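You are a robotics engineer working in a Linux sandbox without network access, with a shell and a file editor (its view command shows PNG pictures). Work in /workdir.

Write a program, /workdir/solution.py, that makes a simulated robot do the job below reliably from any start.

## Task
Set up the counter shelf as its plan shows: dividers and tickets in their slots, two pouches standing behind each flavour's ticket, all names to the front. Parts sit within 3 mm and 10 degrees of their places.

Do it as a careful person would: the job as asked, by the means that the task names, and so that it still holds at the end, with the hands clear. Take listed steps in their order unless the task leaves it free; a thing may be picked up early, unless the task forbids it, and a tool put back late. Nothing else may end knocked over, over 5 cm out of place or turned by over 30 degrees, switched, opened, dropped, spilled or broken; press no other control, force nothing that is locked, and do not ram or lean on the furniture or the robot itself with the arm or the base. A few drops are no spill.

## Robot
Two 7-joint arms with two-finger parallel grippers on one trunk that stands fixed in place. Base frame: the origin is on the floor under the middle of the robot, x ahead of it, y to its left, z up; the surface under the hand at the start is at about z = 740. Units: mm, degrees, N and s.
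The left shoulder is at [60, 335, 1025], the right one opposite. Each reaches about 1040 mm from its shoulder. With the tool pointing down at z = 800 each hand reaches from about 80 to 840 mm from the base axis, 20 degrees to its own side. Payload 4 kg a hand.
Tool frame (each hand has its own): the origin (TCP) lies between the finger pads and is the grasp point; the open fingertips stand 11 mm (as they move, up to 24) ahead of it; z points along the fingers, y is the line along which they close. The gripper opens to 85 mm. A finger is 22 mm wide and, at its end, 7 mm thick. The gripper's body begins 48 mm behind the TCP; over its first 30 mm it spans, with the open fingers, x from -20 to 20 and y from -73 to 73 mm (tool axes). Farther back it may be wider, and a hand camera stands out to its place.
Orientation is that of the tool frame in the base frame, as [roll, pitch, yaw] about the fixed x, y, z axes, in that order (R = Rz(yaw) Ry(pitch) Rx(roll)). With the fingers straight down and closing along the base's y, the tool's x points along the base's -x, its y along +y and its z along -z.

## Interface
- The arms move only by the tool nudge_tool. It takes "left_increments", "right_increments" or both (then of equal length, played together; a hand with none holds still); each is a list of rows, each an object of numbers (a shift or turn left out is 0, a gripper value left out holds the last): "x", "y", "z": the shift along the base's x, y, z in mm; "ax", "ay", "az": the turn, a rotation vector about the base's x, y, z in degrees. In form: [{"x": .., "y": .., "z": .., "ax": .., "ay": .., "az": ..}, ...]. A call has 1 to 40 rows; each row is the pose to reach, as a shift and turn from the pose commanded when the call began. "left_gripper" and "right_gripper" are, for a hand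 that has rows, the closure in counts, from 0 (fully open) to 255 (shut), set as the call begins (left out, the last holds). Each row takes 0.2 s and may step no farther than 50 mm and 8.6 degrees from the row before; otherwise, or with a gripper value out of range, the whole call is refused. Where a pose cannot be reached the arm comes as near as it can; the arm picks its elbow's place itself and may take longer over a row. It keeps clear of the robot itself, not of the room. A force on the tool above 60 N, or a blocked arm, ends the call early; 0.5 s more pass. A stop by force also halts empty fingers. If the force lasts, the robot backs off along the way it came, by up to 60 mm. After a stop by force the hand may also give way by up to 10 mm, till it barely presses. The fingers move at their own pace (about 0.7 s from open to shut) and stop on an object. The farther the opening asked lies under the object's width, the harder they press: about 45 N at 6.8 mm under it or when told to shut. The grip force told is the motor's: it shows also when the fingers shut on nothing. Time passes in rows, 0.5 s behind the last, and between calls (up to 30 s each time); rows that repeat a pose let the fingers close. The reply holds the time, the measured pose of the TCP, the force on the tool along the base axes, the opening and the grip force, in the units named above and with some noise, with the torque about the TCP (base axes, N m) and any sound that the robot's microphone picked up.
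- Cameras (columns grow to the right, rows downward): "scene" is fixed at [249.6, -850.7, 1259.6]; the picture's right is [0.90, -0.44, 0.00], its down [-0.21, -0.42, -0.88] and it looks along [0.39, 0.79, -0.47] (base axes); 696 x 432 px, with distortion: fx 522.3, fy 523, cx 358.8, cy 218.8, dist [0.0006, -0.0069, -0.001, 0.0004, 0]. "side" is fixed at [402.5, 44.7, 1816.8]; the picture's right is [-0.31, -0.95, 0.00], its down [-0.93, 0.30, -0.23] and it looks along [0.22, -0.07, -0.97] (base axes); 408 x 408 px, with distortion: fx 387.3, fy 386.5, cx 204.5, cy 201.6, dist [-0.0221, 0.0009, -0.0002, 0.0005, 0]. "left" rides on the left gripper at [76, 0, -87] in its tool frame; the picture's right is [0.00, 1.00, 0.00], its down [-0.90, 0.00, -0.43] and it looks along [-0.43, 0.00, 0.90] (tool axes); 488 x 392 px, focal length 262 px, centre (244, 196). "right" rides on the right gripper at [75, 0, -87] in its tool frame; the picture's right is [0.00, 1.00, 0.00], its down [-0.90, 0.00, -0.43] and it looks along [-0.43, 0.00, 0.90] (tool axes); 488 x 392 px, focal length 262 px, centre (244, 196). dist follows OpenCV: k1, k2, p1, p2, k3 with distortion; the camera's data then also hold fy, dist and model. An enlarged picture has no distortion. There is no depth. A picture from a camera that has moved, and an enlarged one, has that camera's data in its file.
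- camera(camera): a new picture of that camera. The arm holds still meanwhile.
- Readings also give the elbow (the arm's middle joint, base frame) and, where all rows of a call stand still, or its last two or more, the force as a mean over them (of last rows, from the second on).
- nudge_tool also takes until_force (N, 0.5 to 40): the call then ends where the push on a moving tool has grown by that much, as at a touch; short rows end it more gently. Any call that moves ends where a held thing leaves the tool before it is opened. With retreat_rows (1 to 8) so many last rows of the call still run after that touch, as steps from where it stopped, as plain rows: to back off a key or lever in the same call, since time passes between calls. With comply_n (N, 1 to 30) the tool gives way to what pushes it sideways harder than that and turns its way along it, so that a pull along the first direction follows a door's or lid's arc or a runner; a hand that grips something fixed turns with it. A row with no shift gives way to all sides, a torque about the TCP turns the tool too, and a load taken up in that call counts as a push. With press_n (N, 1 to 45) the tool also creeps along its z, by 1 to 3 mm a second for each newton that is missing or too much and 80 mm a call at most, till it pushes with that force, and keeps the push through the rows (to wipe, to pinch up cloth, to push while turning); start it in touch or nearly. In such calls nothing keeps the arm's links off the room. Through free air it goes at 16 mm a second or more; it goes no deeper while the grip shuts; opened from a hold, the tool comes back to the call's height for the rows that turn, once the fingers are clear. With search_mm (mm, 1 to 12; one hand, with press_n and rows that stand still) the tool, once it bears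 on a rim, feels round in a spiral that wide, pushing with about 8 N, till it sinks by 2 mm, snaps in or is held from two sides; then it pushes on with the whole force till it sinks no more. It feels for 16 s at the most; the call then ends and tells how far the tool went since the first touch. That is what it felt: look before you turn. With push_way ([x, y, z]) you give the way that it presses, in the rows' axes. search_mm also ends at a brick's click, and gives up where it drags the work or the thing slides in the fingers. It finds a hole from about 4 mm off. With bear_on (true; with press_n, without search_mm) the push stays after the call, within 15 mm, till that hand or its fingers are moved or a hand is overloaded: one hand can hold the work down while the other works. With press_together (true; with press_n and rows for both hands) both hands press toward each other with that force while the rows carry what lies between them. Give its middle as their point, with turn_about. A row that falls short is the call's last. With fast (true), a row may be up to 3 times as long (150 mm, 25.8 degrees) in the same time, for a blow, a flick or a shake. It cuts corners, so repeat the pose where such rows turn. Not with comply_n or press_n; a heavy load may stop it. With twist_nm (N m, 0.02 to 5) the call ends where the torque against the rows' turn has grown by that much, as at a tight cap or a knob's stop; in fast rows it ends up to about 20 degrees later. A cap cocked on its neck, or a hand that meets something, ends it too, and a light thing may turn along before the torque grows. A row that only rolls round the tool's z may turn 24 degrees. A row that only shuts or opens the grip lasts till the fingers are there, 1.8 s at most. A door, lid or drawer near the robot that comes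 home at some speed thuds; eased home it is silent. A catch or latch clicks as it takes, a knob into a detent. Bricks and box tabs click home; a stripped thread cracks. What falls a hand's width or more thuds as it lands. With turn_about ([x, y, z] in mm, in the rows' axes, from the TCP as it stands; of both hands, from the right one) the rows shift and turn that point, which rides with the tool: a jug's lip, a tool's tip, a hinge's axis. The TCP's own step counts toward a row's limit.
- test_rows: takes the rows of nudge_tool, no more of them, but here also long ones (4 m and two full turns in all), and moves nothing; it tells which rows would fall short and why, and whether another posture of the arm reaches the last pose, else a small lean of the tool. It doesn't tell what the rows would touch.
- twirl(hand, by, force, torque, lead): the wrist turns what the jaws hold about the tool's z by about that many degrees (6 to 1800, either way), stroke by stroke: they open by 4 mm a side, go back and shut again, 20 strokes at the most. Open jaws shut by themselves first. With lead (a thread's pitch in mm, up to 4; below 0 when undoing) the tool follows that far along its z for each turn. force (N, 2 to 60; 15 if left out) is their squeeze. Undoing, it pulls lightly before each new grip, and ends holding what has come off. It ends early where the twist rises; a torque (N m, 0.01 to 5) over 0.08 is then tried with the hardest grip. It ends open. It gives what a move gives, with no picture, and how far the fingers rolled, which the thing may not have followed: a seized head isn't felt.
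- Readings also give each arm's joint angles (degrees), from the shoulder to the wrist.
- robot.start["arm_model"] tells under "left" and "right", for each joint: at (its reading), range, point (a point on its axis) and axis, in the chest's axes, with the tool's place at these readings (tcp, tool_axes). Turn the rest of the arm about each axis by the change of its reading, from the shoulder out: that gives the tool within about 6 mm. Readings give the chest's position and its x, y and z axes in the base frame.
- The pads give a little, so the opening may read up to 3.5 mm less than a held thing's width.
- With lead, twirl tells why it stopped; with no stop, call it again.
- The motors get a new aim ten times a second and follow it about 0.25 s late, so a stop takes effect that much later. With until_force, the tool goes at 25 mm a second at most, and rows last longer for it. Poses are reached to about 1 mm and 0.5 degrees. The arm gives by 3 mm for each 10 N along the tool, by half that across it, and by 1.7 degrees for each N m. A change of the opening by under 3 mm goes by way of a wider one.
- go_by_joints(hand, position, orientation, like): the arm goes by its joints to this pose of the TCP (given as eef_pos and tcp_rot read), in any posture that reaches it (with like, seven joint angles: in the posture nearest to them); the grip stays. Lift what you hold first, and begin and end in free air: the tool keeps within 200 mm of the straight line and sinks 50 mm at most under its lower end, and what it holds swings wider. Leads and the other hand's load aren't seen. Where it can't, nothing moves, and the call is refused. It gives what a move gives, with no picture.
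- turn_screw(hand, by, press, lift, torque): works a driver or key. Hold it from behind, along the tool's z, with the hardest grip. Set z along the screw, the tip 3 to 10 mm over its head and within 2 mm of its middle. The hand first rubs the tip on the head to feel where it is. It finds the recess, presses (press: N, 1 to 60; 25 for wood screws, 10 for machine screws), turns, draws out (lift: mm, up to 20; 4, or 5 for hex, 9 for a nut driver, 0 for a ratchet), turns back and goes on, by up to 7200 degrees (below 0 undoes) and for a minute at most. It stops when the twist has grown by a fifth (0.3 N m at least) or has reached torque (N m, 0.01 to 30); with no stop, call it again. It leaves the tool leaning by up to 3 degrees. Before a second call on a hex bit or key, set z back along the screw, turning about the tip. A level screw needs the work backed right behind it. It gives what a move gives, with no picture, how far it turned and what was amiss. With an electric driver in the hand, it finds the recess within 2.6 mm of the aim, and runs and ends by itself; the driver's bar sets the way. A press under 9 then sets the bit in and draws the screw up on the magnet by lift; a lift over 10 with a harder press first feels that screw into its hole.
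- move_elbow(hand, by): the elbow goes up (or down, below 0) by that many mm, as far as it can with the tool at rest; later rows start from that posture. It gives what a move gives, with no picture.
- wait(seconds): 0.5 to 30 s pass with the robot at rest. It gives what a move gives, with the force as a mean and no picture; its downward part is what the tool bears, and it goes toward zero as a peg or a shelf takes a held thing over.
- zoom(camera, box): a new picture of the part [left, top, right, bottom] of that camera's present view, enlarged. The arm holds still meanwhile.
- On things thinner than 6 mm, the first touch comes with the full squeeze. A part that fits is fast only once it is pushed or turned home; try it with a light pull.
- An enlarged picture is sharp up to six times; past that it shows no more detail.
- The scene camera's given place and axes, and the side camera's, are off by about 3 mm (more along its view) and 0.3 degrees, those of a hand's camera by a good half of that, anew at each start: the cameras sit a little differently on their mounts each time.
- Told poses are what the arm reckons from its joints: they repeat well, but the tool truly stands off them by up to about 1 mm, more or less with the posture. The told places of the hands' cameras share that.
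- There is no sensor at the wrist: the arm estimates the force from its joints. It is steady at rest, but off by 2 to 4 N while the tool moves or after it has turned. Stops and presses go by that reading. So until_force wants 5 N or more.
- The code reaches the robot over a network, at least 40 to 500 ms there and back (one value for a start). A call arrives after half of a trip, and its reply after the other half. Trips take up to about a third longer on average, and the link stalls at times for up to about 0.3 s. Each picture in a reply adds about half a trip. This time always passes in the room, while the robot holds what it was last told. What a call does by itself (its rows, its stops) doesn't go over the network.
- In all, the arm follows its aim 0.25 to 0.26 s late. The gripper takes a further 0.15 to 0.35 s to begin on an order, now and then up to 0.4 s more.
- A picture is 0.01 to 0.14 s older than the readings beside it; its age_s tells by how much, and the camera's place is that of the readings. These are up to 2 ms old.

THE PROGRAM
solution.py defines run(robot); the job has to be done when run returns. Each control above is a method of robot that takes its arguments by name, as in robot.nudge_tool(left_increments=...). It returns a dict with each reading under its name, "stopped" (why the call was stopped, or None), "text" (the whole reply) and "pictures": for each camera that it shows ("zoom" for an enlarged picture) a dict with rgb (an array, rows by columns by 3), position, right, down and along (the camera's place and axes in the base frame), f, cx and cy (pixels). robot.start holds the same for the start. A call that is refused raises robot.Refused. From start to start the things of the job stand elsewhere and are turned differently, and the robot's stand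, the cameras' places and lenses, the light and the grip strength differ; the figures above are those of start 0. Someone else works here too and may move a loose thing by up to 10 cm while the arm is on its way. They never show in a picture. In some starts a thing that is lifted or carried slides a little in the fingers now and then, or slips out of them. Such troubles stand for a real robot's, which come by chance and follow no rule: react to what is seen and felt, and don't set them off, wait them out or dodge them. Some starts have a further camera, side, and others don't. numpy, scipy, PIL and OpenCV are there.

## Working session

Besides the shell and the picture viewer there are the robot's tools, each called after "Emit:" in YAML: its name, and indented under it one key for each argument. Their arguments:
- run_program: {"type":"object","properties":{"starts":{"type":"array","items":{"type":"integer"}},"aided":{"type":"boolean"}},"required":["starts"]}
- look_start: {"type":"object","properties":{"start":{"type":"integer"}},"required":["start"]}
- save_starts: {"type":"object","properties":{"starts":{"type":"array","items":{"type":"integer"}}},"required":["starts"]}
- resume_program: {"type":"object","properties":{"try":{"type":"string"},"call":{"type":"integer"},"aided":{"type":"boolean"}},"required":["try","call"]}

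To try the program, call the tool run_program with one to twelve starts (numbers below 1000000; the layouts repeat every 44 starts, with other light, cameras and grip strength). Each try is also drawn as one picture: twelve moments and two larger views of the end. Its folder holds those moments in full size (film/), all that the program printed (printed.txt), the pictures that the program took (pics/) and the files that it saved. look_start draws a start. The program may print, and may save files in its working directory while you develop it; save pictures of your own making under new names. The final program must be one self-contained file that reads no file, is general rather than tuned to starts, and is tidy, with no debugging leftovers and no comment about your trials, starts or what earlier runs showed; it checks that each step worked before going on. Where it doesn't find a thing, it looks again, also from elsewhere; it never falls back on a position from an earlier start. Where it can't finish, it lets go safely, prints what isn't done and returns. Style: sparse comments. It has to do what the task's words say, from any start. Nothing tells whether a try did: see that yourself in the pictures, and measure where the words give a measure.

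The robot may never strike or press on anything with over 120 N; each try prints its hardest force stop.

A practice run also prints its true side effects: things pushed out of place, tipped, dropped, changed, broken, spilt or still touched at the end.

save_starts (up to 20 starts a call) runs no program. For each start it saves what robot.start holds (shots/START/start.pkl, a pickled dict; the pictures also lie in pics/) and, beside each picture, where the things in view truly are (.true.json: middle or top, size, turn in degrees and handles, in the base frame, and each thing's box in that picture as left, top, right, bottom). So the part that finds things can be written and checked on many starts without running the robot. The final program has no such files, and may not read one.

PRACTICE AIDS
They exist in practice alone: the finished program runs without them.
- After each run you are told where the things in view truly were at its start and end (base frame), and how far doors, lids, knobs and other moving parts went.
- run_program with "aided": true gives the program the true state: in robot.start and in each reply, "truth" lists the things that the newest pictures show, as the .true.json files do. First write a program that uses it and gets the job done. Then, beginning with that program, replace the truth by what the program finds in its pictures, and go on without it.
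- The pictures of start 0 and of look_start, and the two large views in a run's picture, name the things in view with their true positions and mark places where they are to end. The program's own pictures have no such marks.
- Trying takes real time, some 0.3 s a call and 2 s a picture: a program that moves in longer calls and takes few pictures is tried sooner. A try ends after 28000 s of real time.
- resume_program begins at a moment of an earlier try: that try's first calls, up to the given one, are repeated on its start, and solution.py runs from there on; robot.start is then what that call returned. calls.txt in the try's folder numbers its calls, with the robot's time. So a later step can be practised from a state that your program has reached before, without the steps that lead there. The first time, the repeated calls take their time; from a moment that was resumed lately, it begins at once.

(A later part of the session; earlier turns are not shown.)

```bash
cd /workdir/dev && cat p3_vision.py
```

```text
# ---------------------------------------------------------------- vision

WOOD = np.array([150, 116, 80], np.float32)
LEAST_TINTS, TINT_STEPS = np.float32([2.8, -0.6, -0.8]), np.float32([0.12, 0.014, 0.014])
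TINT_COUNTS = (24, 115, 150)
Fit = namedtuple('Fit', 'pose support count')


def tints(rgb):
    red, green, blue = np.moveaxis(np.log(rgb + 12), -1, 0)
    return np.stack([np.log(rgb.mean(-1) + 12), red - green, green - blue], -1)


def balance(rgb):
    """The gains that give the table, which fills most of the picture, its known colour."""
    colours = rgb.reshape(-1, 3)
    _, red, yellow = tints(colours).T
    wooden = (red > 0.06) & (yellow > 0.15)
    return WOOD / np.median(colours[wooden], 0) if wooden.mean() > 0.02 else np.float32(1)


@functools.cache
def colour_chart():
    """The likelihood of each ink over a grid of tints, in light and, for the loose things, in shade."""
    grid = np.moveaxis(np.indices(TINT_COUNTS, np.float32), 0, -1) * TINT_STEPS + LEAST_TINTS
    chart = np.zeros(TINT_COUNTS + (len(COLOURS),), np.float32)
    for name, values in COLOURS.items():
        mean, spreads = np.float32(values).reshape(2, 3)
        scaling = np.float32(turn('x', np.degrees(np.arctan2(mean[2], mean[1])))[:3, :3] / spreads)
        for share, *offset in LIGHTINGS[:1] if name in GROUNDS else LIGHTINGS:
            scaled = (grid - mean - np.float32(offset)) @ scaling
            chart[..., INK[name]] += share * (1 + dot(scaled, scaled) / 5) ** -4 * np.sqrt(5e-4 / spreads.prod())
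    return chart.reshape(-1, len(COLOURS))


def likeness(rgb):
    """How likely each colour is under each ink (last axis)."""
    cells = np.moveaxis((tints(rgb) - LEAST_TINTS) / TINT_STEPS + 0.5, -1, 0).astype(int)
    return colour_chart()[np.ravel_multi_index(cells, TINT_COUNTS, mode='clip')]


class View:
    """A picture with its camera's pose and the parts of the robot that may hide things."""

    def __init__(self, picture, pose, gain, robot):
        self.rgb = cv2.GaussianBlur(picture['rgb'].astype(np.float32) * gain, (0, 0), 0.7)
        self.pose, self.robot = pose, robot
        self.focal, self.centre = picture['f'], np.array([picture['cx'], picture['cy']]) - 0.5
        self.size = np.array(self.rgb.shape[1::-1])

    @property
    def eye(self):
        return self.pose[:3, 3]

    def project(self, points):
        local = (points - self.eye) @ self.pose[:3, :3]
        depth = np.maximum(local[..., 2], 1)
        return local[..., :2] / depth[..., None] * self.focal + self.centre, depth

    def rays(self, pixels):
        return np.c_[(pixels - self.centre) / self.focal, np.ones(len(pixels))] @ self.pose[:3, :3].T

    def contains(self, pixels):
        return ((pixels >= 3) & (pixels < self.size - 4)).all(-1)

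    def sample(self, pixels):
        flat = pixels.astype(np.float32).reshape(len(pixels), -1, 2)
        found = cv2.remap(self.rgb, flat, None, cv2.INTER_LINEAR, borderMode=cv2.BORDER_REPLICATE)
        return found.reshape(pixels.shape[:-1] + (3,))

    def sees(self, points, cover):
        seen = self.contains(self.project(points)[0])
        seen[seen] = (self.robot + cover).hit(self.eye, points[seen] - self.eye) > 1
        return seen

    def visible_outline(self, shape, pose, cover):
        outline = shape.outline
        sight = unit(apply(inv(pose), self.eye) - outline.points)
        printed = dot(outline.normals, outline.beyond) < -0.99
        chosen = np.nonzero((dot(outline.normals, sight) > 0.3 * printed)
                            & (dot(outline.beyond, sight) <= 0))[0]
        if shape.hollow:
            cover = cover + shape.boxes.at(pose).grown(-0.2)
        return chosen[self.sees(apply(pose, outline.points[chosen]), cover)]

    def find_edges(self, shape, pose, chosen, reach):
        """For outline points: the plane through the eye and the edge seen near each, and its worth."""
        outline, each = shape.outline, np.arange(len(chosen))
        points = apply(pose, outline.points[chosen])
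        pixels, depth = self.project(points)
        along = unit(self.project(points + outline.tangents[chosen] @ pose[:3, :3].T)[0] - pixels)
        stride = np.clip(reach * self.focal / depth / 12, 0.6, 4)[:, None]
        outward = np.c_[-along[:, 1], along[:, 0]] * stride
        across = pixels[:, None] + np.arange(-17, 18)[:, None] * outward[:, None]
        beside = np.arange(-2, 3)[:, None] * (along * np.maximum(stride, 1))[:, None, None]
        profile = self.sample(across[:, :, None] + beside).mean(2)

        before, after = profile[:, 2:-6] + profile[:, 3:-5], profile[:, 5:-3] + profile[:, 6:-2]
        change = (after - before) / ((after + before) / 2 + 50)
        grey = change.mean(-1)
        contrast = np.sqrt(grey ** 2 + 3 * ((change - grey[..., None]) ** 2).sum(-1))
        slope = norm(after - before, axis=-1)

        alike = likeness(profile)
        own = np.sqrt(alike[each, :, outline.inks[chosen]] / (alike.max(-1) + 0.003))
        own = (own[:, :-3] + own[:, 1:-2] + own[:, 2:-1] + own[:, 3:]) / 4
        inside, outside = own[:, :-7], own[:, 7:]
        worth = np.tanh(np.maximum(contrast[:, 1:-1] - 0.02, 0) / 0.13)
        worth *= 0.1 + 0.4 * inside + 0.6 * np.maximum(inside - outside, 0)
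        worth *= (slope[:, 1:-1] >= slope[:, :-2]) & (slope[:, 1:-1] >= slope[:, 2:])
        mm = np.arange(-12, 13) * stride * (depth / self.focal)[:, None]
        best = (worth * np.exp(-0.7 * (mm / reach) ** 2)).argmax(1)
        left, peak, right = (slope[each, best + k] for k in range(3))
        offset = best - 12 + np.clip((right - left) / (4 * peak - 2 * left - 2 * right + 1e-6), -1, 1)
        pixels = pixels + offset[:, None] * outward
        planes = unit(np.cross(self.rays(pixels), self.rays(pixels + 10 * along)))
        return planes, worth[each, best], depth / self.focal


def fit_outline(views, shape, start, cover, freedom, axes=None, reaches=(6, 4, 2.5, 1.5, 1.5)):
    """Moves a shape onto the edges in the views; freedom is its expected play along and about the axes."""
    if axes is None:
        axes = shift(*apply(start, shape.middle))
    stiffness = np.diag(1 / np.square(freedom))
    step, pose, back = np.zeros(6), start, inv(axes)
    for reach in reaches:
        found = []
        for view in views:
            chosen = view.visible_outline(shape, pose, cover)
            if len(chosen):
                planes, worth, grain = view.find_edges(shape, pose, chosen, reach)
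                doubt = np.hypot(0.5, norm(pose[:3, 3] - view.eye) / 800)
                trust = 1 / (1 + 4 * grain ** 2 + doubt ** 2 * len(chosen) / 8)
                found.append((shape.outline.points[chosen], planes, planes @ view.eye, worth, grain, trust))
        if not found:
            return Fit(start, 0.0, 0)
        model, planes, levels, worth, grain, trust = map(np.concatenate, zip(*found))
        for scale in (reach, reach / 2, reach / 3, reach / 3):
            points = apply(pose, model)
            misses = dot(points, planes) - levels
            normals = planes @ axes[:3, :3]
            slopes = np.c_[normals, np.radians(np.cross(apply(back, points) - step[:3], normals))]
            weighted = slopes.T * trust * worth / (1 + (misses / (scale + grain / 2)) ** 2) ** 2
            step -= np.linalg.solve(weighted @ slopes + stiffness, weighted @ misses + stiffness @ step)
            pose = axes @ motion(step) @ back @ start
    misses = dot(apply(pose, model), planes) - levels
    agreeing = np.minimum(worth / 0.35, 1) * np.exp(-(misses / (1.1 + grain)) ** 2)
    return Fit(pose, agreeing.mean(), len(model))


def fit_widely(views, shape, start, cover, freedom, stride, axes=None, rounds=1):
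    """Like fit_outline, but also tries starts a stride aside along the first two axes."""
    ways = np.eye(3)[:2] if axes is None else axes[:3, :2].T
    best = Fit(start, -1.0, 0)
    for _ in range(rounds):
        before = best
        for step in itertools.product((0, -stride, stride), repeat=2):
            fit = fit_outline(views, shape, shift(*step @ ways) @ before.pose, cover, freedom, axes,
                              (stride, stride / 2))
            if fit.support > best.support + 0.02:
                best = fit
        if best is before:
            break
    return fit_outline(views, shape, best.pose, cover, freedom, axes, (3, 2, 1.5))


def fit_pads(view, pads, tool):
    outline = pads.outline
    inward = np.cross(outline.normals, outline.tangents) * 0.8
    offsets = np.mgrid[-6:6.1:0.75, -6:6.1:0.75, -10:10.1:2].reshape(3, -1).T @ view.pose[:3, :3].T
    inside, outside = (tints(view.sample(view.project(apply(tool, points) + offsets[:, None])[0]))[..., 0]
                       for points in (outline.points + inward, outline.points - inward))
    behind_tips = outline.points[:, 2] < 0
    best = np.clip(inside - outside, -1, 0.8)[:, behind_tips].sum(1).argmax()
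    return fit_outline([view], pads, shift(*offsets[best]) @ tool, Boxes(),
                       (10, 10, 20, 0.05, 0.05, 3), view.pose, (1.5, 1, 1))


class Evidence:
    """For each pixel of a view and each ink: how much better than the background it explains the pixel."""

    def __init__(self, view, table):
        self.view = view
        self.columns, rows = view.size // 2
        self.rays = view.rays(np.mgrid[:rows, :self.columns].reshape(2, -1)[::-1].T * 2 + 0.5)
        small = cv2.resize(view.rgb[:2 * rows, :2 * self.columns], None, fx=0.5, fy=0.5)
        self.alike = likeness(small.reshape(-1, 3))
        self.free = view.robot.hit(view.eye, self.rays)
        anything, on_table = self.alike.max(1), np.isfinite(table.hit(view.eye, self.rays))
        self.alike[:, [INK['steel'], INK['walnut']]] += 0.08 * anything[:, None]
        self.rival = np.where(on_table, self.alike[:, INK['wood']], anything) + 0.12 * anything + 0.003

    def add(self, boxes, colours=COLOURS):
        """Makes boxes part of the background, as far as they show one of the colours."""
        depth = boxes.hit(self.view.eye, self.rays)
        shown = np.nonzero(depth < self.free)[0]
        alike = self.alike[shown][:, [INK[colour] for colour in colours]].max(1)
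        self.rival[shown] = np.maximum(self.rival[shown], 1.12 * alike)
        self.free = np.minimum(self.free, depth + 6)

    def gain(self, cells, inks):
        return np.clip(np.log((self.alike[cells, inks] + 0.002) / self.rival[cells]), -2, 2) / 2

    def score(self, skin, poses):
        """The evidence for a skin at each pose, and the area seen."""
        scores, view = np.zeros((2, len(poses))), self.view
        pixels, depth = view.project(poses[:, :3, 3])
        margin = norm(skin.points, axis=1).max() * view.focal / depth[:, None]
        shown = (abs(pixels - view.size / 2) < view.size / 2 + margin).all(1)
        turns = poses[shown, :3, :3].transpose(0, 2, 1)
        points = skin.points @ turns + poses[shown, None, :3, 3]
        pixels, depth = view.project(points)
        seen = view.contains(pixels)
        cells = ((pixels + 0.5) / 2).astype(int)
        cells = (cells[..., 1] * self.columns + cells[..., 0]) * seen
        sight = turns @ unit(view.eye - points.mean(1))[..., None]
        areas = np.maximum(sight[..., 0] @ skin.normals.T, 0) * skin.areas
        areas *= seen & (depth < self.free[cells])
        scores[:, shown] = dot(areas, self.gain(cells, skin.inks)), areas.sum(1)
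        return scores

    def proposals(self, shape, floors, count, rng):
        """Resting poses that put some patch of the skin on a pixel of its colour."""
        skin, stances = shape.skin, np.array([shape.resting(stance, 0) for stance in shape.stances])
        poses = motion(rng.uniform(0, 360, (count, 1)) * np.eye(6)[5]) @ rng.choice(stances, count)
        patches, cells = rng.integers(len(skin.inks), size=count), np.zeros(count, int)
        for ink in np.unique(skin.inks):
            chance = np.maximum(self.gain(slice(None), ink), 0.01) ** 2 * (self.rays[:, 2] < -0.25)
            chance = np.cumsum(chance * (self.free > 150), dtype=float)
            chosen = skin.inks[patches] == ink
            cells[chosen] = np.searchsorted(chance, rng.uniform(0, chance[-1], chosen.sum()))
        rays, eye = self.rays[cells], self.view.eye
        poses[:, 2, 3] += TABLE_Z + rng.choice(floors, count)
        points = dot(poses[:, :3, :3], skin.points[patches, None]) + poses[:, :3, 3]
        poses[:, :3, 3] += eye + rays * (points[:, 2:] - eye[2]) / rays[:, 2:] - points
        return poses[dot(dot(poses[:, :3, :3], skin.normals[patches, None]), rays) < 0]


def varied(poses, middles, scores, count):
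    """The indices of good poses, sparing those much like a better one."""
    order = np.argsort(-scores)[:900]
    apart, turns = cdist(middles[order], middles[order]), poses[order, :3, :3].reshape(-1, 9)
    same_spot = np.tril(apart < 50, -1)
    same_pose = same_spot & (apart < 15) & (turns @ turns.T > 2.75)
    ranks = (1 + np.arange(len(order))) * (1 + same_spot.sum(1)) * (1 + same_pose.sum(1) * 40 / count) ** 2
    return order[np.argsort(ranks)[:count]]


def search(shape, evidences, rng):
    """The poses at which a shape's colours fit the views best."""
    floors = (0,) if shape.hollow else (0, 0, 4, 10, 20, 45)
    poses = np.concatenate([evidence.proposals(shape, floors, max(1500, 6000 // len(evidences)), rng)
                            for evidence in evidences])
    patches = rng.permutation(len(shape.skin.inks))[:140]
    skin = Skin(*(part[patches] for part in shape.skin))
    for spread, kept in ((12, 150), (9, 100), (7, 80), (5, 60), (4, 50), (3, 40), (2, 30), (0, 7)):
        middles = poses[:, :3, :3] @ shape.middle + poses[:, :3, 3]
        scores = sum(evidence.score(skin, poses)[0] for evidence in evidences)
        scores -= abs(scores) * np.interp(shape.lowest(poses) - TABLE_Z, (15, 55, 110), (0, 0.15, 1))
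        best = varied(poses, middles, scores, kept)
        if not spread or not len(best):
            return list(poses[best])
        parents = np.repeat(best, 8)
        steps = rng.normal(0, spread, (len(parents), 6)) * (0.7, 0.7, 0.5, 1.2, 1.2, 1.2)
        steps[::8] = 0
        steps[::1 if shape.hollow else 2, 2:5] = 0
        poses = poses[parents]
        poses[:, :3, 3] -= middles[parents]
        poses = motion(steps) @ poses
        poses[:, :3, 3] += middles[parents]
        poses[:, 2, 3] += np.maximum(TABLE_Z - shape.lowest(poses), 0)
```

```bash
cd /workdir/dev && cat p4_arm.py
```

```text
# ---------------------------------------------------------------- arms

FORWARD = turn('x', 180)
UPPER_ARM, FOREARM, WRIST_TO_TCP = 421.0, 314.4, 309.5
FULLY_OPEN = 85.2


class Setback(Exception):
    """A step didn't work as planned."""


def swing_and_twist(pose):
    """The tool's lean from straight down, and its turn from having the camera ahead."""
    z = pose[:3, 2]
    swing = unit(np.cross(-UP, z)) * angle(-UP, z)
    x = Rotation.from_rotvec(-swing, degrees=True).apply(pose[:3, 0])
    return swing, np.degrees(np.arctan2(x[1], x[0]))


def camera_pose(picture):
    pose = shift(*picture['position'])
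    axes = np.c_[picture['right'], picture['down'], picture['along']]
    pose[:3, :3] = Rotation.from_matrix(axes).as_matrix()
    return pose


class Rig:
    """The robot and its latest readings."""

    def __init__(self, robot):
        self.robot, self.reading = robot, robot.start
        self.arms = left, right = Arm(self, 'left'), Arm(self, 'right')
        left.other, right.other = right, left

    def call(self, control, **arguments):
        try:
            self.reading = getattr(self.robot, control)(**arguments)
        except self.robot.Refused as refusal:
            raise Setback(str(refusal)) from refusal


class Arm:
    def __init__(self, rig, name):
        self.rig, self.name = rig, name
        self.side = 1 if name == 'left' else -1
        self.senses = np.array([-self.side, 1, self.side, 1, self.side, 1, self.side])
        start = rig.reading
        shoulder = np.array(start['arm_model'][name]['point'][1])
        self.shoulder = start['chest position'] + shoulder @ np.array(start['chest axes'])
        self.error, self.opening = np.eye(4), FULLY_OPEN
        self.aim = self.pose
        self.other = self.load = self.grasp = None
        self.camera = Camera(self, start['pictures'][name])

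    def read(self, what):
        return np.array(self.rig.reading[f'{self.name}_{what}'])

    @property
    def pose(self):
        return self.error @ shift(*self.read('eef_pos')) @ turn('xyz', self.read('tcp_rot'))

    @property
    def width(self):
        return float(self.read('gripper_width'))

    @property
    def holding(self):
        return self.width > self.opening + 1.2

    def correct(self, error=np.eye(4)):
        """Takes in how far the tool is seen to stand off its readings."""
        self.error, self.aim = error, error @ inv(self.error) @ self.aim

    def joints(self):
        return np.array([self.pose[:3, 3], apply(self.pose, (0, 0, -WRIST_TO_TCP)), self.read('elbow')])

    def boxes(self):
        _, wrist, elbow = self.joints()
        return (hand_boxes(round(self.width)).at(self.pose) + bar(wrist, elbow, 48, 48)
                + bar(elbow, self.shoulder, 50, 50))

    def body(self):
        """The hand and its load, in the tool's frame."""
        load = self.load.shape.boxes.at(inv(self.grasp.tool)) if self.load else Boxes()
        return hand_boxes(round(self.width)) + load

    def pose_at(self, angles):
        angles = angles * self.senses
        return (shift(*self.shoulder) @ turn('ZYZ', angles[:3]) @ shift(z=UPPER_ARM) @ turn('y', angles[3])
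                @ shift(z=FOREARM) @ turn('ZYZ', angles[4:] + (0, 0, 180)) @ shift(z=WRIST_TO_TCP))

    def posture(self, poses):
        """The joint angles that reach poses with the elbow up."""
        x, y, z, tcp = np.moveaxis(poses[..., :3, :], -1, 0)
        line = tcp - WRIST_TO_TCP * z - self.shoulder
        reach, way = norm(line, axis=-1, keepdims=True), unit(line)
        hinge = unit(np.cross(UP, way))
        along = (UPPER_ARM ** 2 - FOREARM ** 2 + reach ** 2) / (2 * reach)
        upper = along * way + np.sqrt(np.maximum(UPPER_ARM ** 2 - along ** 2, 0)) * np.cross(way, hinge)
        fore = unit(line - upper)
        sines = (line[..., 1], dot(np.cross(UP, upper), hinge), 0, dot(np.cross(upper, fore), hinge),
                 dot(z, hinge), norm(np.cross(fore, z), axis=-1), -dot(fore, y))
        cosines = (line[..., 0], upper[..., 2], 1, dot(upper, fore),
                   dot(z, np.cross(hinge, fore)), dot(fore, z), dot(fore, x))
        return np.degrees(np.stack(np.broadcast_arrays(*map(np.arctan2, sines, cosines)), -1)) * self.senses

    def strain(self, poses, by_joints=False):
        """How near poses take the arm to the ends of its joints or to a singular posture; inf where beyond."""
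        _, lean, _, flex, _, bend, roll = np.moveaxis(self.posture(poses), -1, 0)
        x, z = poses[..., :3, 0], poses[..., :3, 2]
        level_x = x - (z - UP) * x[..., 2:] / np.minimum(z[..., 2:] - 1, -0.1)
        twist = np.degrees(np.arctan2(level_x[..., 1], level_x[..., 0]))
        limits = [(flex, 52, 15), (flex, 118, 136), (bend, 95, 113), (abs(roll), 115, 160),
                  (abs(twist), 130, 160), (bend, 45, 18), (lean, 0, -15) if by_joints else (lean, 25, 8)]
        used = np.array([np.maximum((value - easy) / (end - easy), 0) for value, easy, end in limits])
        return np.where(used > 1, np.inf, 2 * used ** 2).sum(0)

    def raised(self, pose, height):
        """The pose at no less than that height, drawn in where it would be out of reach."""
        pose = shift(z=max(0, height - pose[2, 3])) @ pose
        line = apply(pose, (0, 0, -WRIST_TO_TCP)) - self.shoulder
        excess = norm(line[:2]) - np.sqrt(729 ** 2 - line[2] ** 2)
        return shift(*-max(excess, 0) * unit(line[:2])) @ pose

    def glide(self, poses, mm=40.0, degrees=7.5):
        """Evenly spaced poses along the legs between poses, without the first."""
        marks = [np.hstack([pose[:3, 3], *swing_and_twist(pose)]) for pose in poses]
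        path = []
        for a, b in zip(marks, marks[1:]):
            leg = b - a
            count = int(max(norm(leg[:3]) / mm, (norm(leg[3:6]) + abs(leg[6])) / degrees)) + 1
            for mark in np.linspace(a, b, count + 1)[1:]:
                path.append(motion(mark[:6]) @ turn('z', mark[6]) @ FORWARD)
        return path

    def rows(self, path):
        rows, spin, as_read = [], np.zeros(3), inv(self.error)
        for pose in path:
            step = step_between(as_read @ self.aim, as_read @ pose)
            if norm(step[3:] - spin) > 180:
                step[3:] -= 360 * unit(step[3:])
            spin = step[3:]
            rows.append(dict(zip(('x', 'y', 'z', 'ax', 'ay', 'az'), step.round(3).tolist())))
        return {f'{self.name}_increments': rows}

    def can_follow(self, poses):
        path = self.glide([self.aim, *poses], 200, 30)
        try:
            return 'every row is in reach' in self.rig.robot.test_rows(**self.rows(path))['text']
        except self.rig.robot.Refused:
            return False

    def follow(self, poses, mm=40.0, **options):
        """Moves through the poses; tells why it was stopped, if it was."""
        path = self.glide([self.aim, *poses, poses[-1]], mm)
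        while path:
            part, path = path[:40], path[40:]
            self.rig.call('nudge_tool', **self.rows(part), **options)
            if self.rig.reading['stopped'] or not near(self.pose, part[-1], 6, 3):
                self.aim = self.pose
                return self.rig.reading['stopped'] or 'the arm fell short'
            # The aim follows the readings only in part, as the joints stick by a little.
            drift = motion(step_between(part[-1], self.pose) / 4)
            self.aim = placed(drift @ part[-1], part[-1][:3, 3] + drift[:3, 3])
        return None

    def go(self, *poses, **options):
        stopped = self.follow(poses, **options)
        if stopped:
            raise Setback(f'{self.name} hand: {stopped}')

    def swing_path(self, start, end):
        """The poses that the tool passes as it goes by the joints, from a start above where it is."""
        angles = self.read('joint angles') + self.posture(start) - self.posture(self.aim)
        return [self.pose_at(between) for between in np.linspace(angles, self.posture(end), 40)]

    def swing(self, pose):
        """Goes to the pose by the joints, ending with the elbow up; tells whether it got there."""
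        angles = Rotation.from_matrix(pose[:3, :3]).as_euler('xyz', degrees=True)
        with suppress(Setback):
            self.rig.call('go_by_joints', hand=self.name, position=pose[:3, 3].tolist(),
                          orientation=angles.tolist(), like=self.posture(pose).tolist())
        self.aim = self.pose
        return near(self.aim, pose, 10, 4)

    def set_opening(self, width):
        self.opening = max(width, 0)
        counts = int(np.clip(round((FULLY_OPEN - width) / 0.336), 0, 255))
        self.rig.call('nudge_tool', **self.rows([self.aim] * 2), **{f'{self.name}_gripper': counts})


class Camera:
    """The camera on a hand."""

    def __init__(self, arm, picture):
        self.arm, self.gain, self.correction = arm, np.float32(1), np.eye(4)
        self.mount = inv(arm.pose) @ camera_pose(picture)
        self.wide = View(picture, self.mount, self.gain, Boxes())

    def look(self, points=None):
        """A new view, enlarged onto the points if any are given."""
        robot, arm = self.arm.rig.robot, self.arm
        if points is None:
            picture = robot.camera(camera=arm.name)['pictures'][arm.name]
        else:
            size = self.wide.size
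            pixels = np.clip(self.wide.project(apply(inv(arm.pose), points))[0], 0, size)
            half = size / 2 * max((np.ptp(pixels, axis=0) / size).max(), 1 / 6)
            middle = np.clip((pixels.min(0) + pixels.max(0)) / 2, half, size - half)
            box = np.r_[middle - half, middle + half].round().astype(int).tolist()
            picture = robot.zoom(camera=arm.name, box=box)['pictures']['zoom']
        hiding = (arm.boxes() + arm.other.boxes()).grown(1)
        return View(picture, arm.error @ camera_pose(picture) @ self.correction, self.gain, hiding)

    def balanced_look(self):
        """A wide view of the table, which also sets the colour balance of all later views."""
        view = self.look()
        gain = balance(view.rgb)
        view.rgb, self.gain = view.rgb * gain, self.gain * gain
        return view

    def calibrate(self):
        """Finds how the camera sits on its mount, from where it sees the open finger pads."""
        pads, tool = Pads(), self.arm.pose
        view = self.look(apply(tool, pads.outline.points * (1, 1.15, 1.3)))
        view.robot = Boxes()
        fit = fit_pads(view, pads, tool)
        if fit.support > 0.4:
            self.correction = inv(view.pose) @ tool @ inv(fit.pose) @ view.pose

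    def facing(self, eye, target):
        """The easiest pose of the tool that shows the target from the eye, above the fingers."""
        z = unit(target - eye)
        x = unit(np.cross(z, (1, 0, 0.5)))
        sight = shift(*eye)
        sight[:3, :3] = np.c_[x, np.cross(z, x), z]
        tools = np.array([sight @ turn('z', roll) @ turn('x', -12) @ inv(self.mount)
                          for roll in range(0, 360, 10)])
        twists = np.array([swing_and_twist(tool)[1] for tool in tools])
        leans = angle(tools[:, :3, 2], -UP)
        strains = self.arm.strain(tools, by_joints=True).clip(0, 20)
        return tools[np.argmin(strains + (twists / 150) ** 2 + (leans / 60) ** 2)]
```

```bash
cd /workdir/dev && cat p5_counter.py
```

```text
# ---------------------------------------------------------------- the counter

SLIDING = (10, 10, 0.01, 0.01, 0.01, 10)
TUMBLING = (8, 8, 5, 10, 10, 10)
CAMERA_PLAY = (1.5, 1.5, 1.5, 0.3, 0.3, 0.3)
HELD_FAST = {Plate: (0.7, 0.4, 0.7, 0.3, 0.7, 0.3), Pouch: (2, 0.7, 1, 1, 3, 2)}
SLIPPED = {Plate: (8, 0.4, 8, 0.5, 12, 0.5), Pouch: (8, 0.7, 8, 3, 12, 5)}
FRAME_IN_SHADE = Boxes.spanning(*FRAME_WALLS, (-183, 183, -64, -63, 0, SHELF_Z), (-183, -182, -64, 64, 0, SHELF_Z),
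                                (182, 183, -64, 64, 0, SHELF_Z)).grown(2)
PLAN_COLUMNS = (-160, -95, -32, 31)


class Sighting(namedtuple('Sighting', 'pose edges colour area oddness')):
    """A fitted pose, how well edges and colours bear it out, and the share of the skin in view."""

    @property
    def merit(self):
        return self.edges + max(self.colour, -0.1) / 2 - self.oddness

    def credible(self, searches=0):
        """The longer a thing has been searched for, the poorer a sighting is followed up."""
        return self.merit > 0.55 - 0.07 * min(searches, 3) and self.area > 0.08


class Counter:
    """What is known of the things on the table; a pose of None means not found."""

    def __init__(self):
        self.rng = np.random.default_rng(0)
        self.table = self.front = None
        tray = tray_shape()
        self.card = Thing('plan', Fixture('white', [(-210, 210, 0, 2, 0, 297)]))
        self.frame, self.rack = Thing('frame', frame_shape()), Thing('rack', rack_shape())
        self.fixtures = [self.frame, self.rack, Thing('tray', tray), Thing('tray', tray)]
        self.shapes = {'divider': Divider()}
        for flavour, design in FLAVOURS.items():
            self.shapes[f'{flavour} ticket'] = Ticket(design.ticket)
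            self.shapes[f'{flavour} pouch'] = Pouch(design)
        self.order = list(FLAVOURS)
        self.loose = [Thing(name, self.shapes[name]) for name, _ in self.layout()]

    def layout(self):
        rows = list(zip(ROW_X, self.order))
        return ([('divider', shift(x, DIVIDER_Y, SHELF_Z) @ turn('z', 90)) for x in DIVIDER_X]
                + [(f'{flavour} ticket', shift(x, TICKET_Y, SHELF_Z)) for x, flavour in rows]
                + [(f'{flavour} pouch', shift(x, y, SHELF_Z))
                   for y in (BACK_CELL_Y, FRONT_CELL_Y) for x, flavour in rows])

    def places(self):
        return [Thing(name, self.shapes[name], self.frame.pose @ pose) for name, pose in self.layout()]

    def empty_places(self):
        return [place for place in self.places() if not any(thing.fills(place) for thing in self.loose)]

    def unplaced(self):
        """The things that are found, but not in a place of theirs."""
        places = self.places()
        return [thing for thing in self.loose if thing.pose is not None and not any(map(thing.fills, places))]

    def in_the_way(self, boxes, without=None):
        return [thing for thing in self.known(without)
                if thing in self.loose and thing.boxes().gap(boxes) < 0]

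    def in_frame(self):
        """The things in or on the frame, highest first."""
        room = Boxes.spanning((-180, 180, -66, 61, SHELF_Z, 150)).at(self.frame.pose)
        return sorted(self.in_the_way(room), key=lambda thing: -thing.middle()[2])

    def known(self, without=None):
        return [thing for thing in self.fixtures + self.loose
                if thing.pose is not None and thing is not without]

    def missing(self):
        return [thing for thing in self.fixtures + self.loose if thing.pose is None]

    def boxes(self, without=None):
        return sum((thing.boxes() for thing in self.known(without)), Boxes())

    def obstacles(self, without=None):
        depth, length, _ = self.table.halves[0]
        wall = Boxes.spanning((-length - 200, -length - 30, -500, 2 * depth, -100, 1000)).at(self.front)
        return self.boxes(without) + self.card.boxes().grown(8) + wall + self.table

    def floor(self, point):
        """The height of the flat surface under a point."""
        for fixture in self.fixtures:
            half = fixture.shape.boxes.halves[0]
            if fixture.pose is not None and (abs(apply(inv(fixture.pose), point)) < half)[:2].all():
                return TABLE_Z + 2 * half[2]
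        return TABLE_Z

    def settled(self, shape, pose):
        """The nearest pose in which the shape rests flat on what is under it."""
        up = max((pose[:3, :3] @ stance[2, :3] for stance in shape.stances), key=lambda way: way[2])
        middle = apply(pose, shape.middle)
        levelled = motion(np.r_[middle, unit(np.cross(up, UP)) * angle(up, UP)]) @ shift(*-middle) @ pose
        return shape.resting(levelled, self.floor(middle))

    def find_table(self, views):
        """Finds the table, the middle of its front edge and the plan card that stands on it."""
        grid = np.moveaxis(np.mgrid[0:1500:8, -1200:1200:8, TABLE_Z:TABLE_Z + 1][..., 0], 0, -1)
        wooden = np.zeros(grid.shape[:2], np.uint8)
        for view in views:
            pixels = view.project(grid)[0]
            wooden |= view.contains(pixels) & (likeness(view.sample(pixels)).argmax(-1) == INK['wood'])
        points = grid[cv2.morphologyEx(wooden, cv2.MORPH_OPEN, np.ones((7, 7))) > 0]
        if len(points) < 3000:
            return False
        (x0, y0, _), (x1, y1, _) = np.percentile(points, (0.3, 99.7), axis=0)
        self.table = Boxes.spanning((x0, x1, y0, y1, TABLE_Z - 30, TABLE_Z))
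        self.front = shift(x0, (y0 + y1) / 2, TABLE_Z) @ turn('z', -90)
        fits = [fit_outline(views, self.card.shape, self.front @ shift(x, y, 5) @ turn('x', -30),
                            Boxes(), (40, 40, 0.5, 0.2, 0.2, 5), reaches=(25, 15, 8, 4, 2))
                for x in range(-100, 101, 50) for y in range(500, 751, 40)]
        best = max(fits, key=lambda fit: fit.support)
        self.card.pose = best.pose
        return best.support > 0.4

    def read_plan(self, views):
        """Reads the order of the flavours from the colours of the plan's columns."""
        patch = np.array([(x, 0, z) for x in (-10, 0, 10) for z in (42, 69, 245, 255)])
        bands = [INK[design.band] for design in FLAVOURS.values()]
        votes = np.zeros((len(PLAN_COLUMNS), len(COLOURS)))
        for view, (column, x) in itertools.product(views, enumerate(PLAN_COLUMNS)):
            points = apply(self.card.pose, patch + (x, 0, 0))
            inks = likeness(view.sample(view.project(points)[0])).argmax(-1)
            np.add.at(votes[column], inks, view.sees(points, Boxes()))
        self.order = [list(FLAVOURS)[k] for k in linear_sum_assignment(-votes[:, bands])[1]]

    def fit_shelf(self, views, freedom, stride, axes=None, without=None):
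        """Fits the frame together with the plates that are seated in it."""
        frame, shelf, unplaced = self.frame, copy.copy(self.frame.shape), self.unplaced()
        outlines = [thing.outline(frame.pose) for thing in self.known(without)
                    if thing is frame or isinstance(thing.shape, Plate) and thing not in unplaced]
        shelf.outline = Outline(*map(np.concatenate, zip(*outlines)))
        return fit_widely(views, shelf, frame.pose, self.boxes(frame).grown(-0.2), freedom, stride, axes)

    def move_frame(self, pose):
        """Gives the frame a new pose; what is in it moves along."""
        move = pose @ inv(self.frame.pose)
        for thing in [*self.in_frame(), self.frame]:
            thing.pose = move @ thing.pose

    def anchor(self, arm, view, without=None):
        """Takes the error of the arm's pose out of its view, as far as the frame shows it."""
        view.pose = inv(arm.error) @ view.pose
        height = view.eye[2] - TABLE_Z
        fit = self.fit_shelf([view], CAMERA_PLAY, max(3, height / 100), view.pose, without)
        if fit.count > max(110, 0.7 * height) and fit.support > 0.45:
            arm.correct(self.frame.pose @ inv(fit.pose))
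        view.pose = arm.error @ view.pose
        return view

    def fit(self, thing, start, views, cover):
        """Fits a thing's outline, as resting flat unless the views speak against that."""
        shape = thing.shape
        if shape.hollow:
            return fit_outline(views, shape, start, cover, SLIDING)
        rest = self.settled(shape, start)
        free = Fit(start, 0.0, 0)
        if shape.distance(rest, start) > 1:
            free = fit_outline(views, shape, start, cover, TUMBLING, reaches=(8, 6, 4, 2.5, 1.5, 1.5))
            rest = self.settled(shape, free.pose)
            if shape.distance(rest, free.pose) > 12:
                return free
        flat = fit_outline(views, shape, rest, cover, SLIDING, reaches=(5, 2.5, 1.5))
        return flat if flat.support >= 0.85 * free.support else free

    def seats(self, shape):
        """The places in the frame and the rack that are made for a shape."""
        seats = [] if self.rack.pose is None else [self.rack.pose @ slot for slot in shape.slots]
        if self.frame.pose is not None:
            seats += [place.pose for place in self.places() if place.shape is shape]
        return seats

    def oddness(self, thing, pose):
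        """How much speaks against a pose before looking: that it floats, pierces or balances."""
        shape = thing.shape
        if shape.hollow:
            return 0.0
        offsets = [inv(seat) @ pose for seat in self.seats(shape)]
        seated = [offset for offset in offsets if abs(offset[1, 1]) > 0.98
                  and (abs(apply(offset, shape.middle) - shape.middle) < (25, 4, 35)).all()]
        flat = shape.distance(pose, self.settled(shape, pose)) < 1
        boxes, give = shape.boxes.at(pose), 5 if isinstance(shape, Pouch) else 1.5
        if seated and flat:
            pierces = self.in_the_way(boxes.grown(1 - give), thing)
            return 2.0 if pierces else 0.1 * (np.trace(seated[0]) < 3.8)
        steady = flat and (isinstance(shape, Pouch) or abs(pose[2, 1]) > 0.9)
        middle = apply(pose, shape.middle)
        gap = min(boxes.gap(self.boxes(thing) + self.table + self.card.boxes()), middle[2] - self.floor(middle))
        return 0.1 + 0.1 * (not steady) + np.interp(gap, (-give - 10, -give, 4, 8), (0.9, 0, 0, 0.3))

    def judge(self, thing, start, evidences):
        shape, cover, views = thing.shape, self.boxes(thing), [evidence.view for evidence in evidences]
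        fit = self.fit(thing, start, views, cover)
        oriented = shape.oriented(fit.pose, views, cover)
        if oriented is not fit.pose:
            fit = self.fit(thing, oriented, views, cover)
        sums = np.zeros(2)
        for evidence in evidences:
            seen = evidence.view.sees(apply(fit.pose, shape.skin.points), cover)
            if seen.any():
                sums += evidence.score(Skin(*(part[seen] for part in shape.skin)), fit.pose[None])[:, 0]
        refutations = sum(shape.distance(fit.pose, pose) < 10 for pose in thing.refuted)
        return Sighting(fit.pose, fit.support, sums[0] / (sums[1] + 1), sums[1] / shape.skin.areas.sum(),
                        self.oddness(thing, fit.pose) + 0.08 * refutations)

    def explain(self, evidences, things):
        for evidence, thing in itertools.product(evidences, things):
            if thing is self.card:
                evidence.add(thing.boxes().grown(4))
            elif thing.pose is not None:
                evidence.add(thing.boxes(), [thing.shape.colour] if thing.shape.hollow else COLOURS)
                if thing is self.frame:
                    evidence.add(FRAME_IN_SHADE.at(thing.pose), ('black', 'soot', 'brown'))

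    def evidences(self, views, things=()):
        evidences = [Evidence(view, self.table) for view in views]
        self.explain(evidences, [self.card, *things])
        return evidences

    def guesses(self, thing, evidences):
        shape, views = thing.shape, [evidence.view for evidence in evidences]
        starts = search(shape, evidences, self.rng)
        if not shape.hollow:
            return starts + thing.former + self.seats(shape)
        starts = [start @ turn('z', yaw) for start in starts[:2] for yaw in (0, 90, 180, 270)]
        return [fit_widely(views, shape, start, self.boxes(thing), (20, 20, 0.01, 0.01, 0.01, 10),
                           14, rounds=4).pose for start in starts if start[0, 1] > 0.7]

    def find(self, things, evidences, seated=False):
        """Gives poses to those of the things that have none, the clearest sightings first."""
        while lost := {thing.shape: thing for thing in things if thing.pose is None}:
            sightings = [(self.judge(thing, start, evidences), shape) for shape, thing in lost.items()
                         for start in (self.seats(shape) if seated else self.guesses(thing, evidences))]
            sightings.sort(key=lambda pair: -pair[0].merit)
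            least = 0.7 if seated else 0
            found = False
            for sighting, shape in sightings:
                thing = next((thing for thing in things if thing.shape is shape and thing.pose is None), None)
                if (thing and sighting.credible(thing.searches) and sighting.merit > least
                        and not (seated and sighting.oddness)
                        and self.judge(thing, sighting.pose, evidences).merit > sighting.merit - 0.12):
                    thing.pose, found, least = sighting.pose, True, max(least, 0.7)
                    self.explain(evidences, [thing])
            if seated or not found:
                return

    def confirm(self, things, evidences, tolerance):
        """Updates the poses that are off by more than the tolerance, and forgets those not borne out."""
        for thing in [thing for thing in things if thing.pose is not None]:
            sighting = self.judge(thing, thing.pose, evidences)
            if sighting.area > 0.12 and sighting.merit < (0.25 if sighting.oddness else 0.35):
                thing.forget()
            elif sighting.credible() and thing.shape.distance(sighting.pose, thing.pose) > tolerance:
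                thing.pose = sighting.pose
        self.explain(evidences, things)

    def take_stock(self, views, tolerance, searching=False):
        evidences = self.evidences(views, [self.frame])
        self.confirm(self.fixtures[1:], evidences, tolerance)
        if searching:
            self.find(self.fixtures, evidences)
        self.confirm(self.loose, evidences, tolerance)
        if searching:
            self.find(self.loose, evidences, seated=True)
            for kind in (Pouch, Plate):
                self.find([thing for thing in self.loose if isinstance(thing.shape, kind)], evidences)
            for thing in self.missing():
                thing.searches += 1

    def sight(self, thing, views):
        """The thing where it was taken to be, unless it shows better nearby, or clearly better elsewhere."""
        evidences = self.evidences(views, self.known(thing))
        nearby = fit_widely(views, thing.shape, thing.pose, self.boxes(thing), SLIDING, 6, rounds=2)
        starts = [thing.pose, nearby.pose, *self.guesses(thing, evidences)]
        sightings = [self.judge(thing, start, evidences) for start in starts]
        sightings[2:] = [other for other in sightings[2:] if other.credible() and other.area > sightings[0].area / 2]
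        merits = np.array([sighting.merit for sighting in sightings])
        merits[:2] += 0.2, 0.17
        return sightings[merits.argmax()]

    def close_views(self, thing, arm):
        return [self.anchor(hand, hand.camera.look(thing.surroundings(margin)), thing)
                for hand, margin in ((arm, 30), (arm.other, 50))]

    def look_at(self, thing, arm):
        """Measures a resting thing with the hand close by; forgets its pose if it isn't there."""
        sighting = self.sight(thing, self.close_views(thing, arm))
        if sighting.merit + sighting.oddness < 0.3:
            thing.forget(refuted=True)
            raise Setback(f"the {thing.name} isn't where it was")
        thing.pose = sighting.pose

    def look_at_load(self, arm):
        """Measures how the load sits in the fingers."""
        thing = arm.load
        kind = Pouch if isinstance(thing.shape, Pouch) else Plate
        thing.pose = arm.pose @ inv(arm.grasp.tool)
        views = self.close_views(thing, arm)
        tool, hold, cover = arm.pose, inv(arm.grasp.tool), self.boxes(thing)
        pads = tool @ shift(z=fingertip(arm.width) - 8)
        firm = fit_outline(views, thing.shape, tool @ hold, cover, HELD_FAST[kind], pads, (4, 2.5, 1.5, 1.5))
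        slips = [fit_outline(views, thing.shape, pads @ shift(z=z) @ turn('y', tilt) @ inv(pads) @ tool @ hold,
                             cover, SLIPPED[kind], pads, (8, 6, 4, 2.5, 1.5, 1.5))
                 for z in (0, 7) for tilt in (0, -12, 12)]
        slipped = max(slips, key=lambda fit: fit.support)
        best = slipped if slipped.support > firm.support + 0.08 else firm
        thing.pose, arm.grasp = best.pose, arm.grasp._replace(tool=inv(best.pose) @ tool)
```

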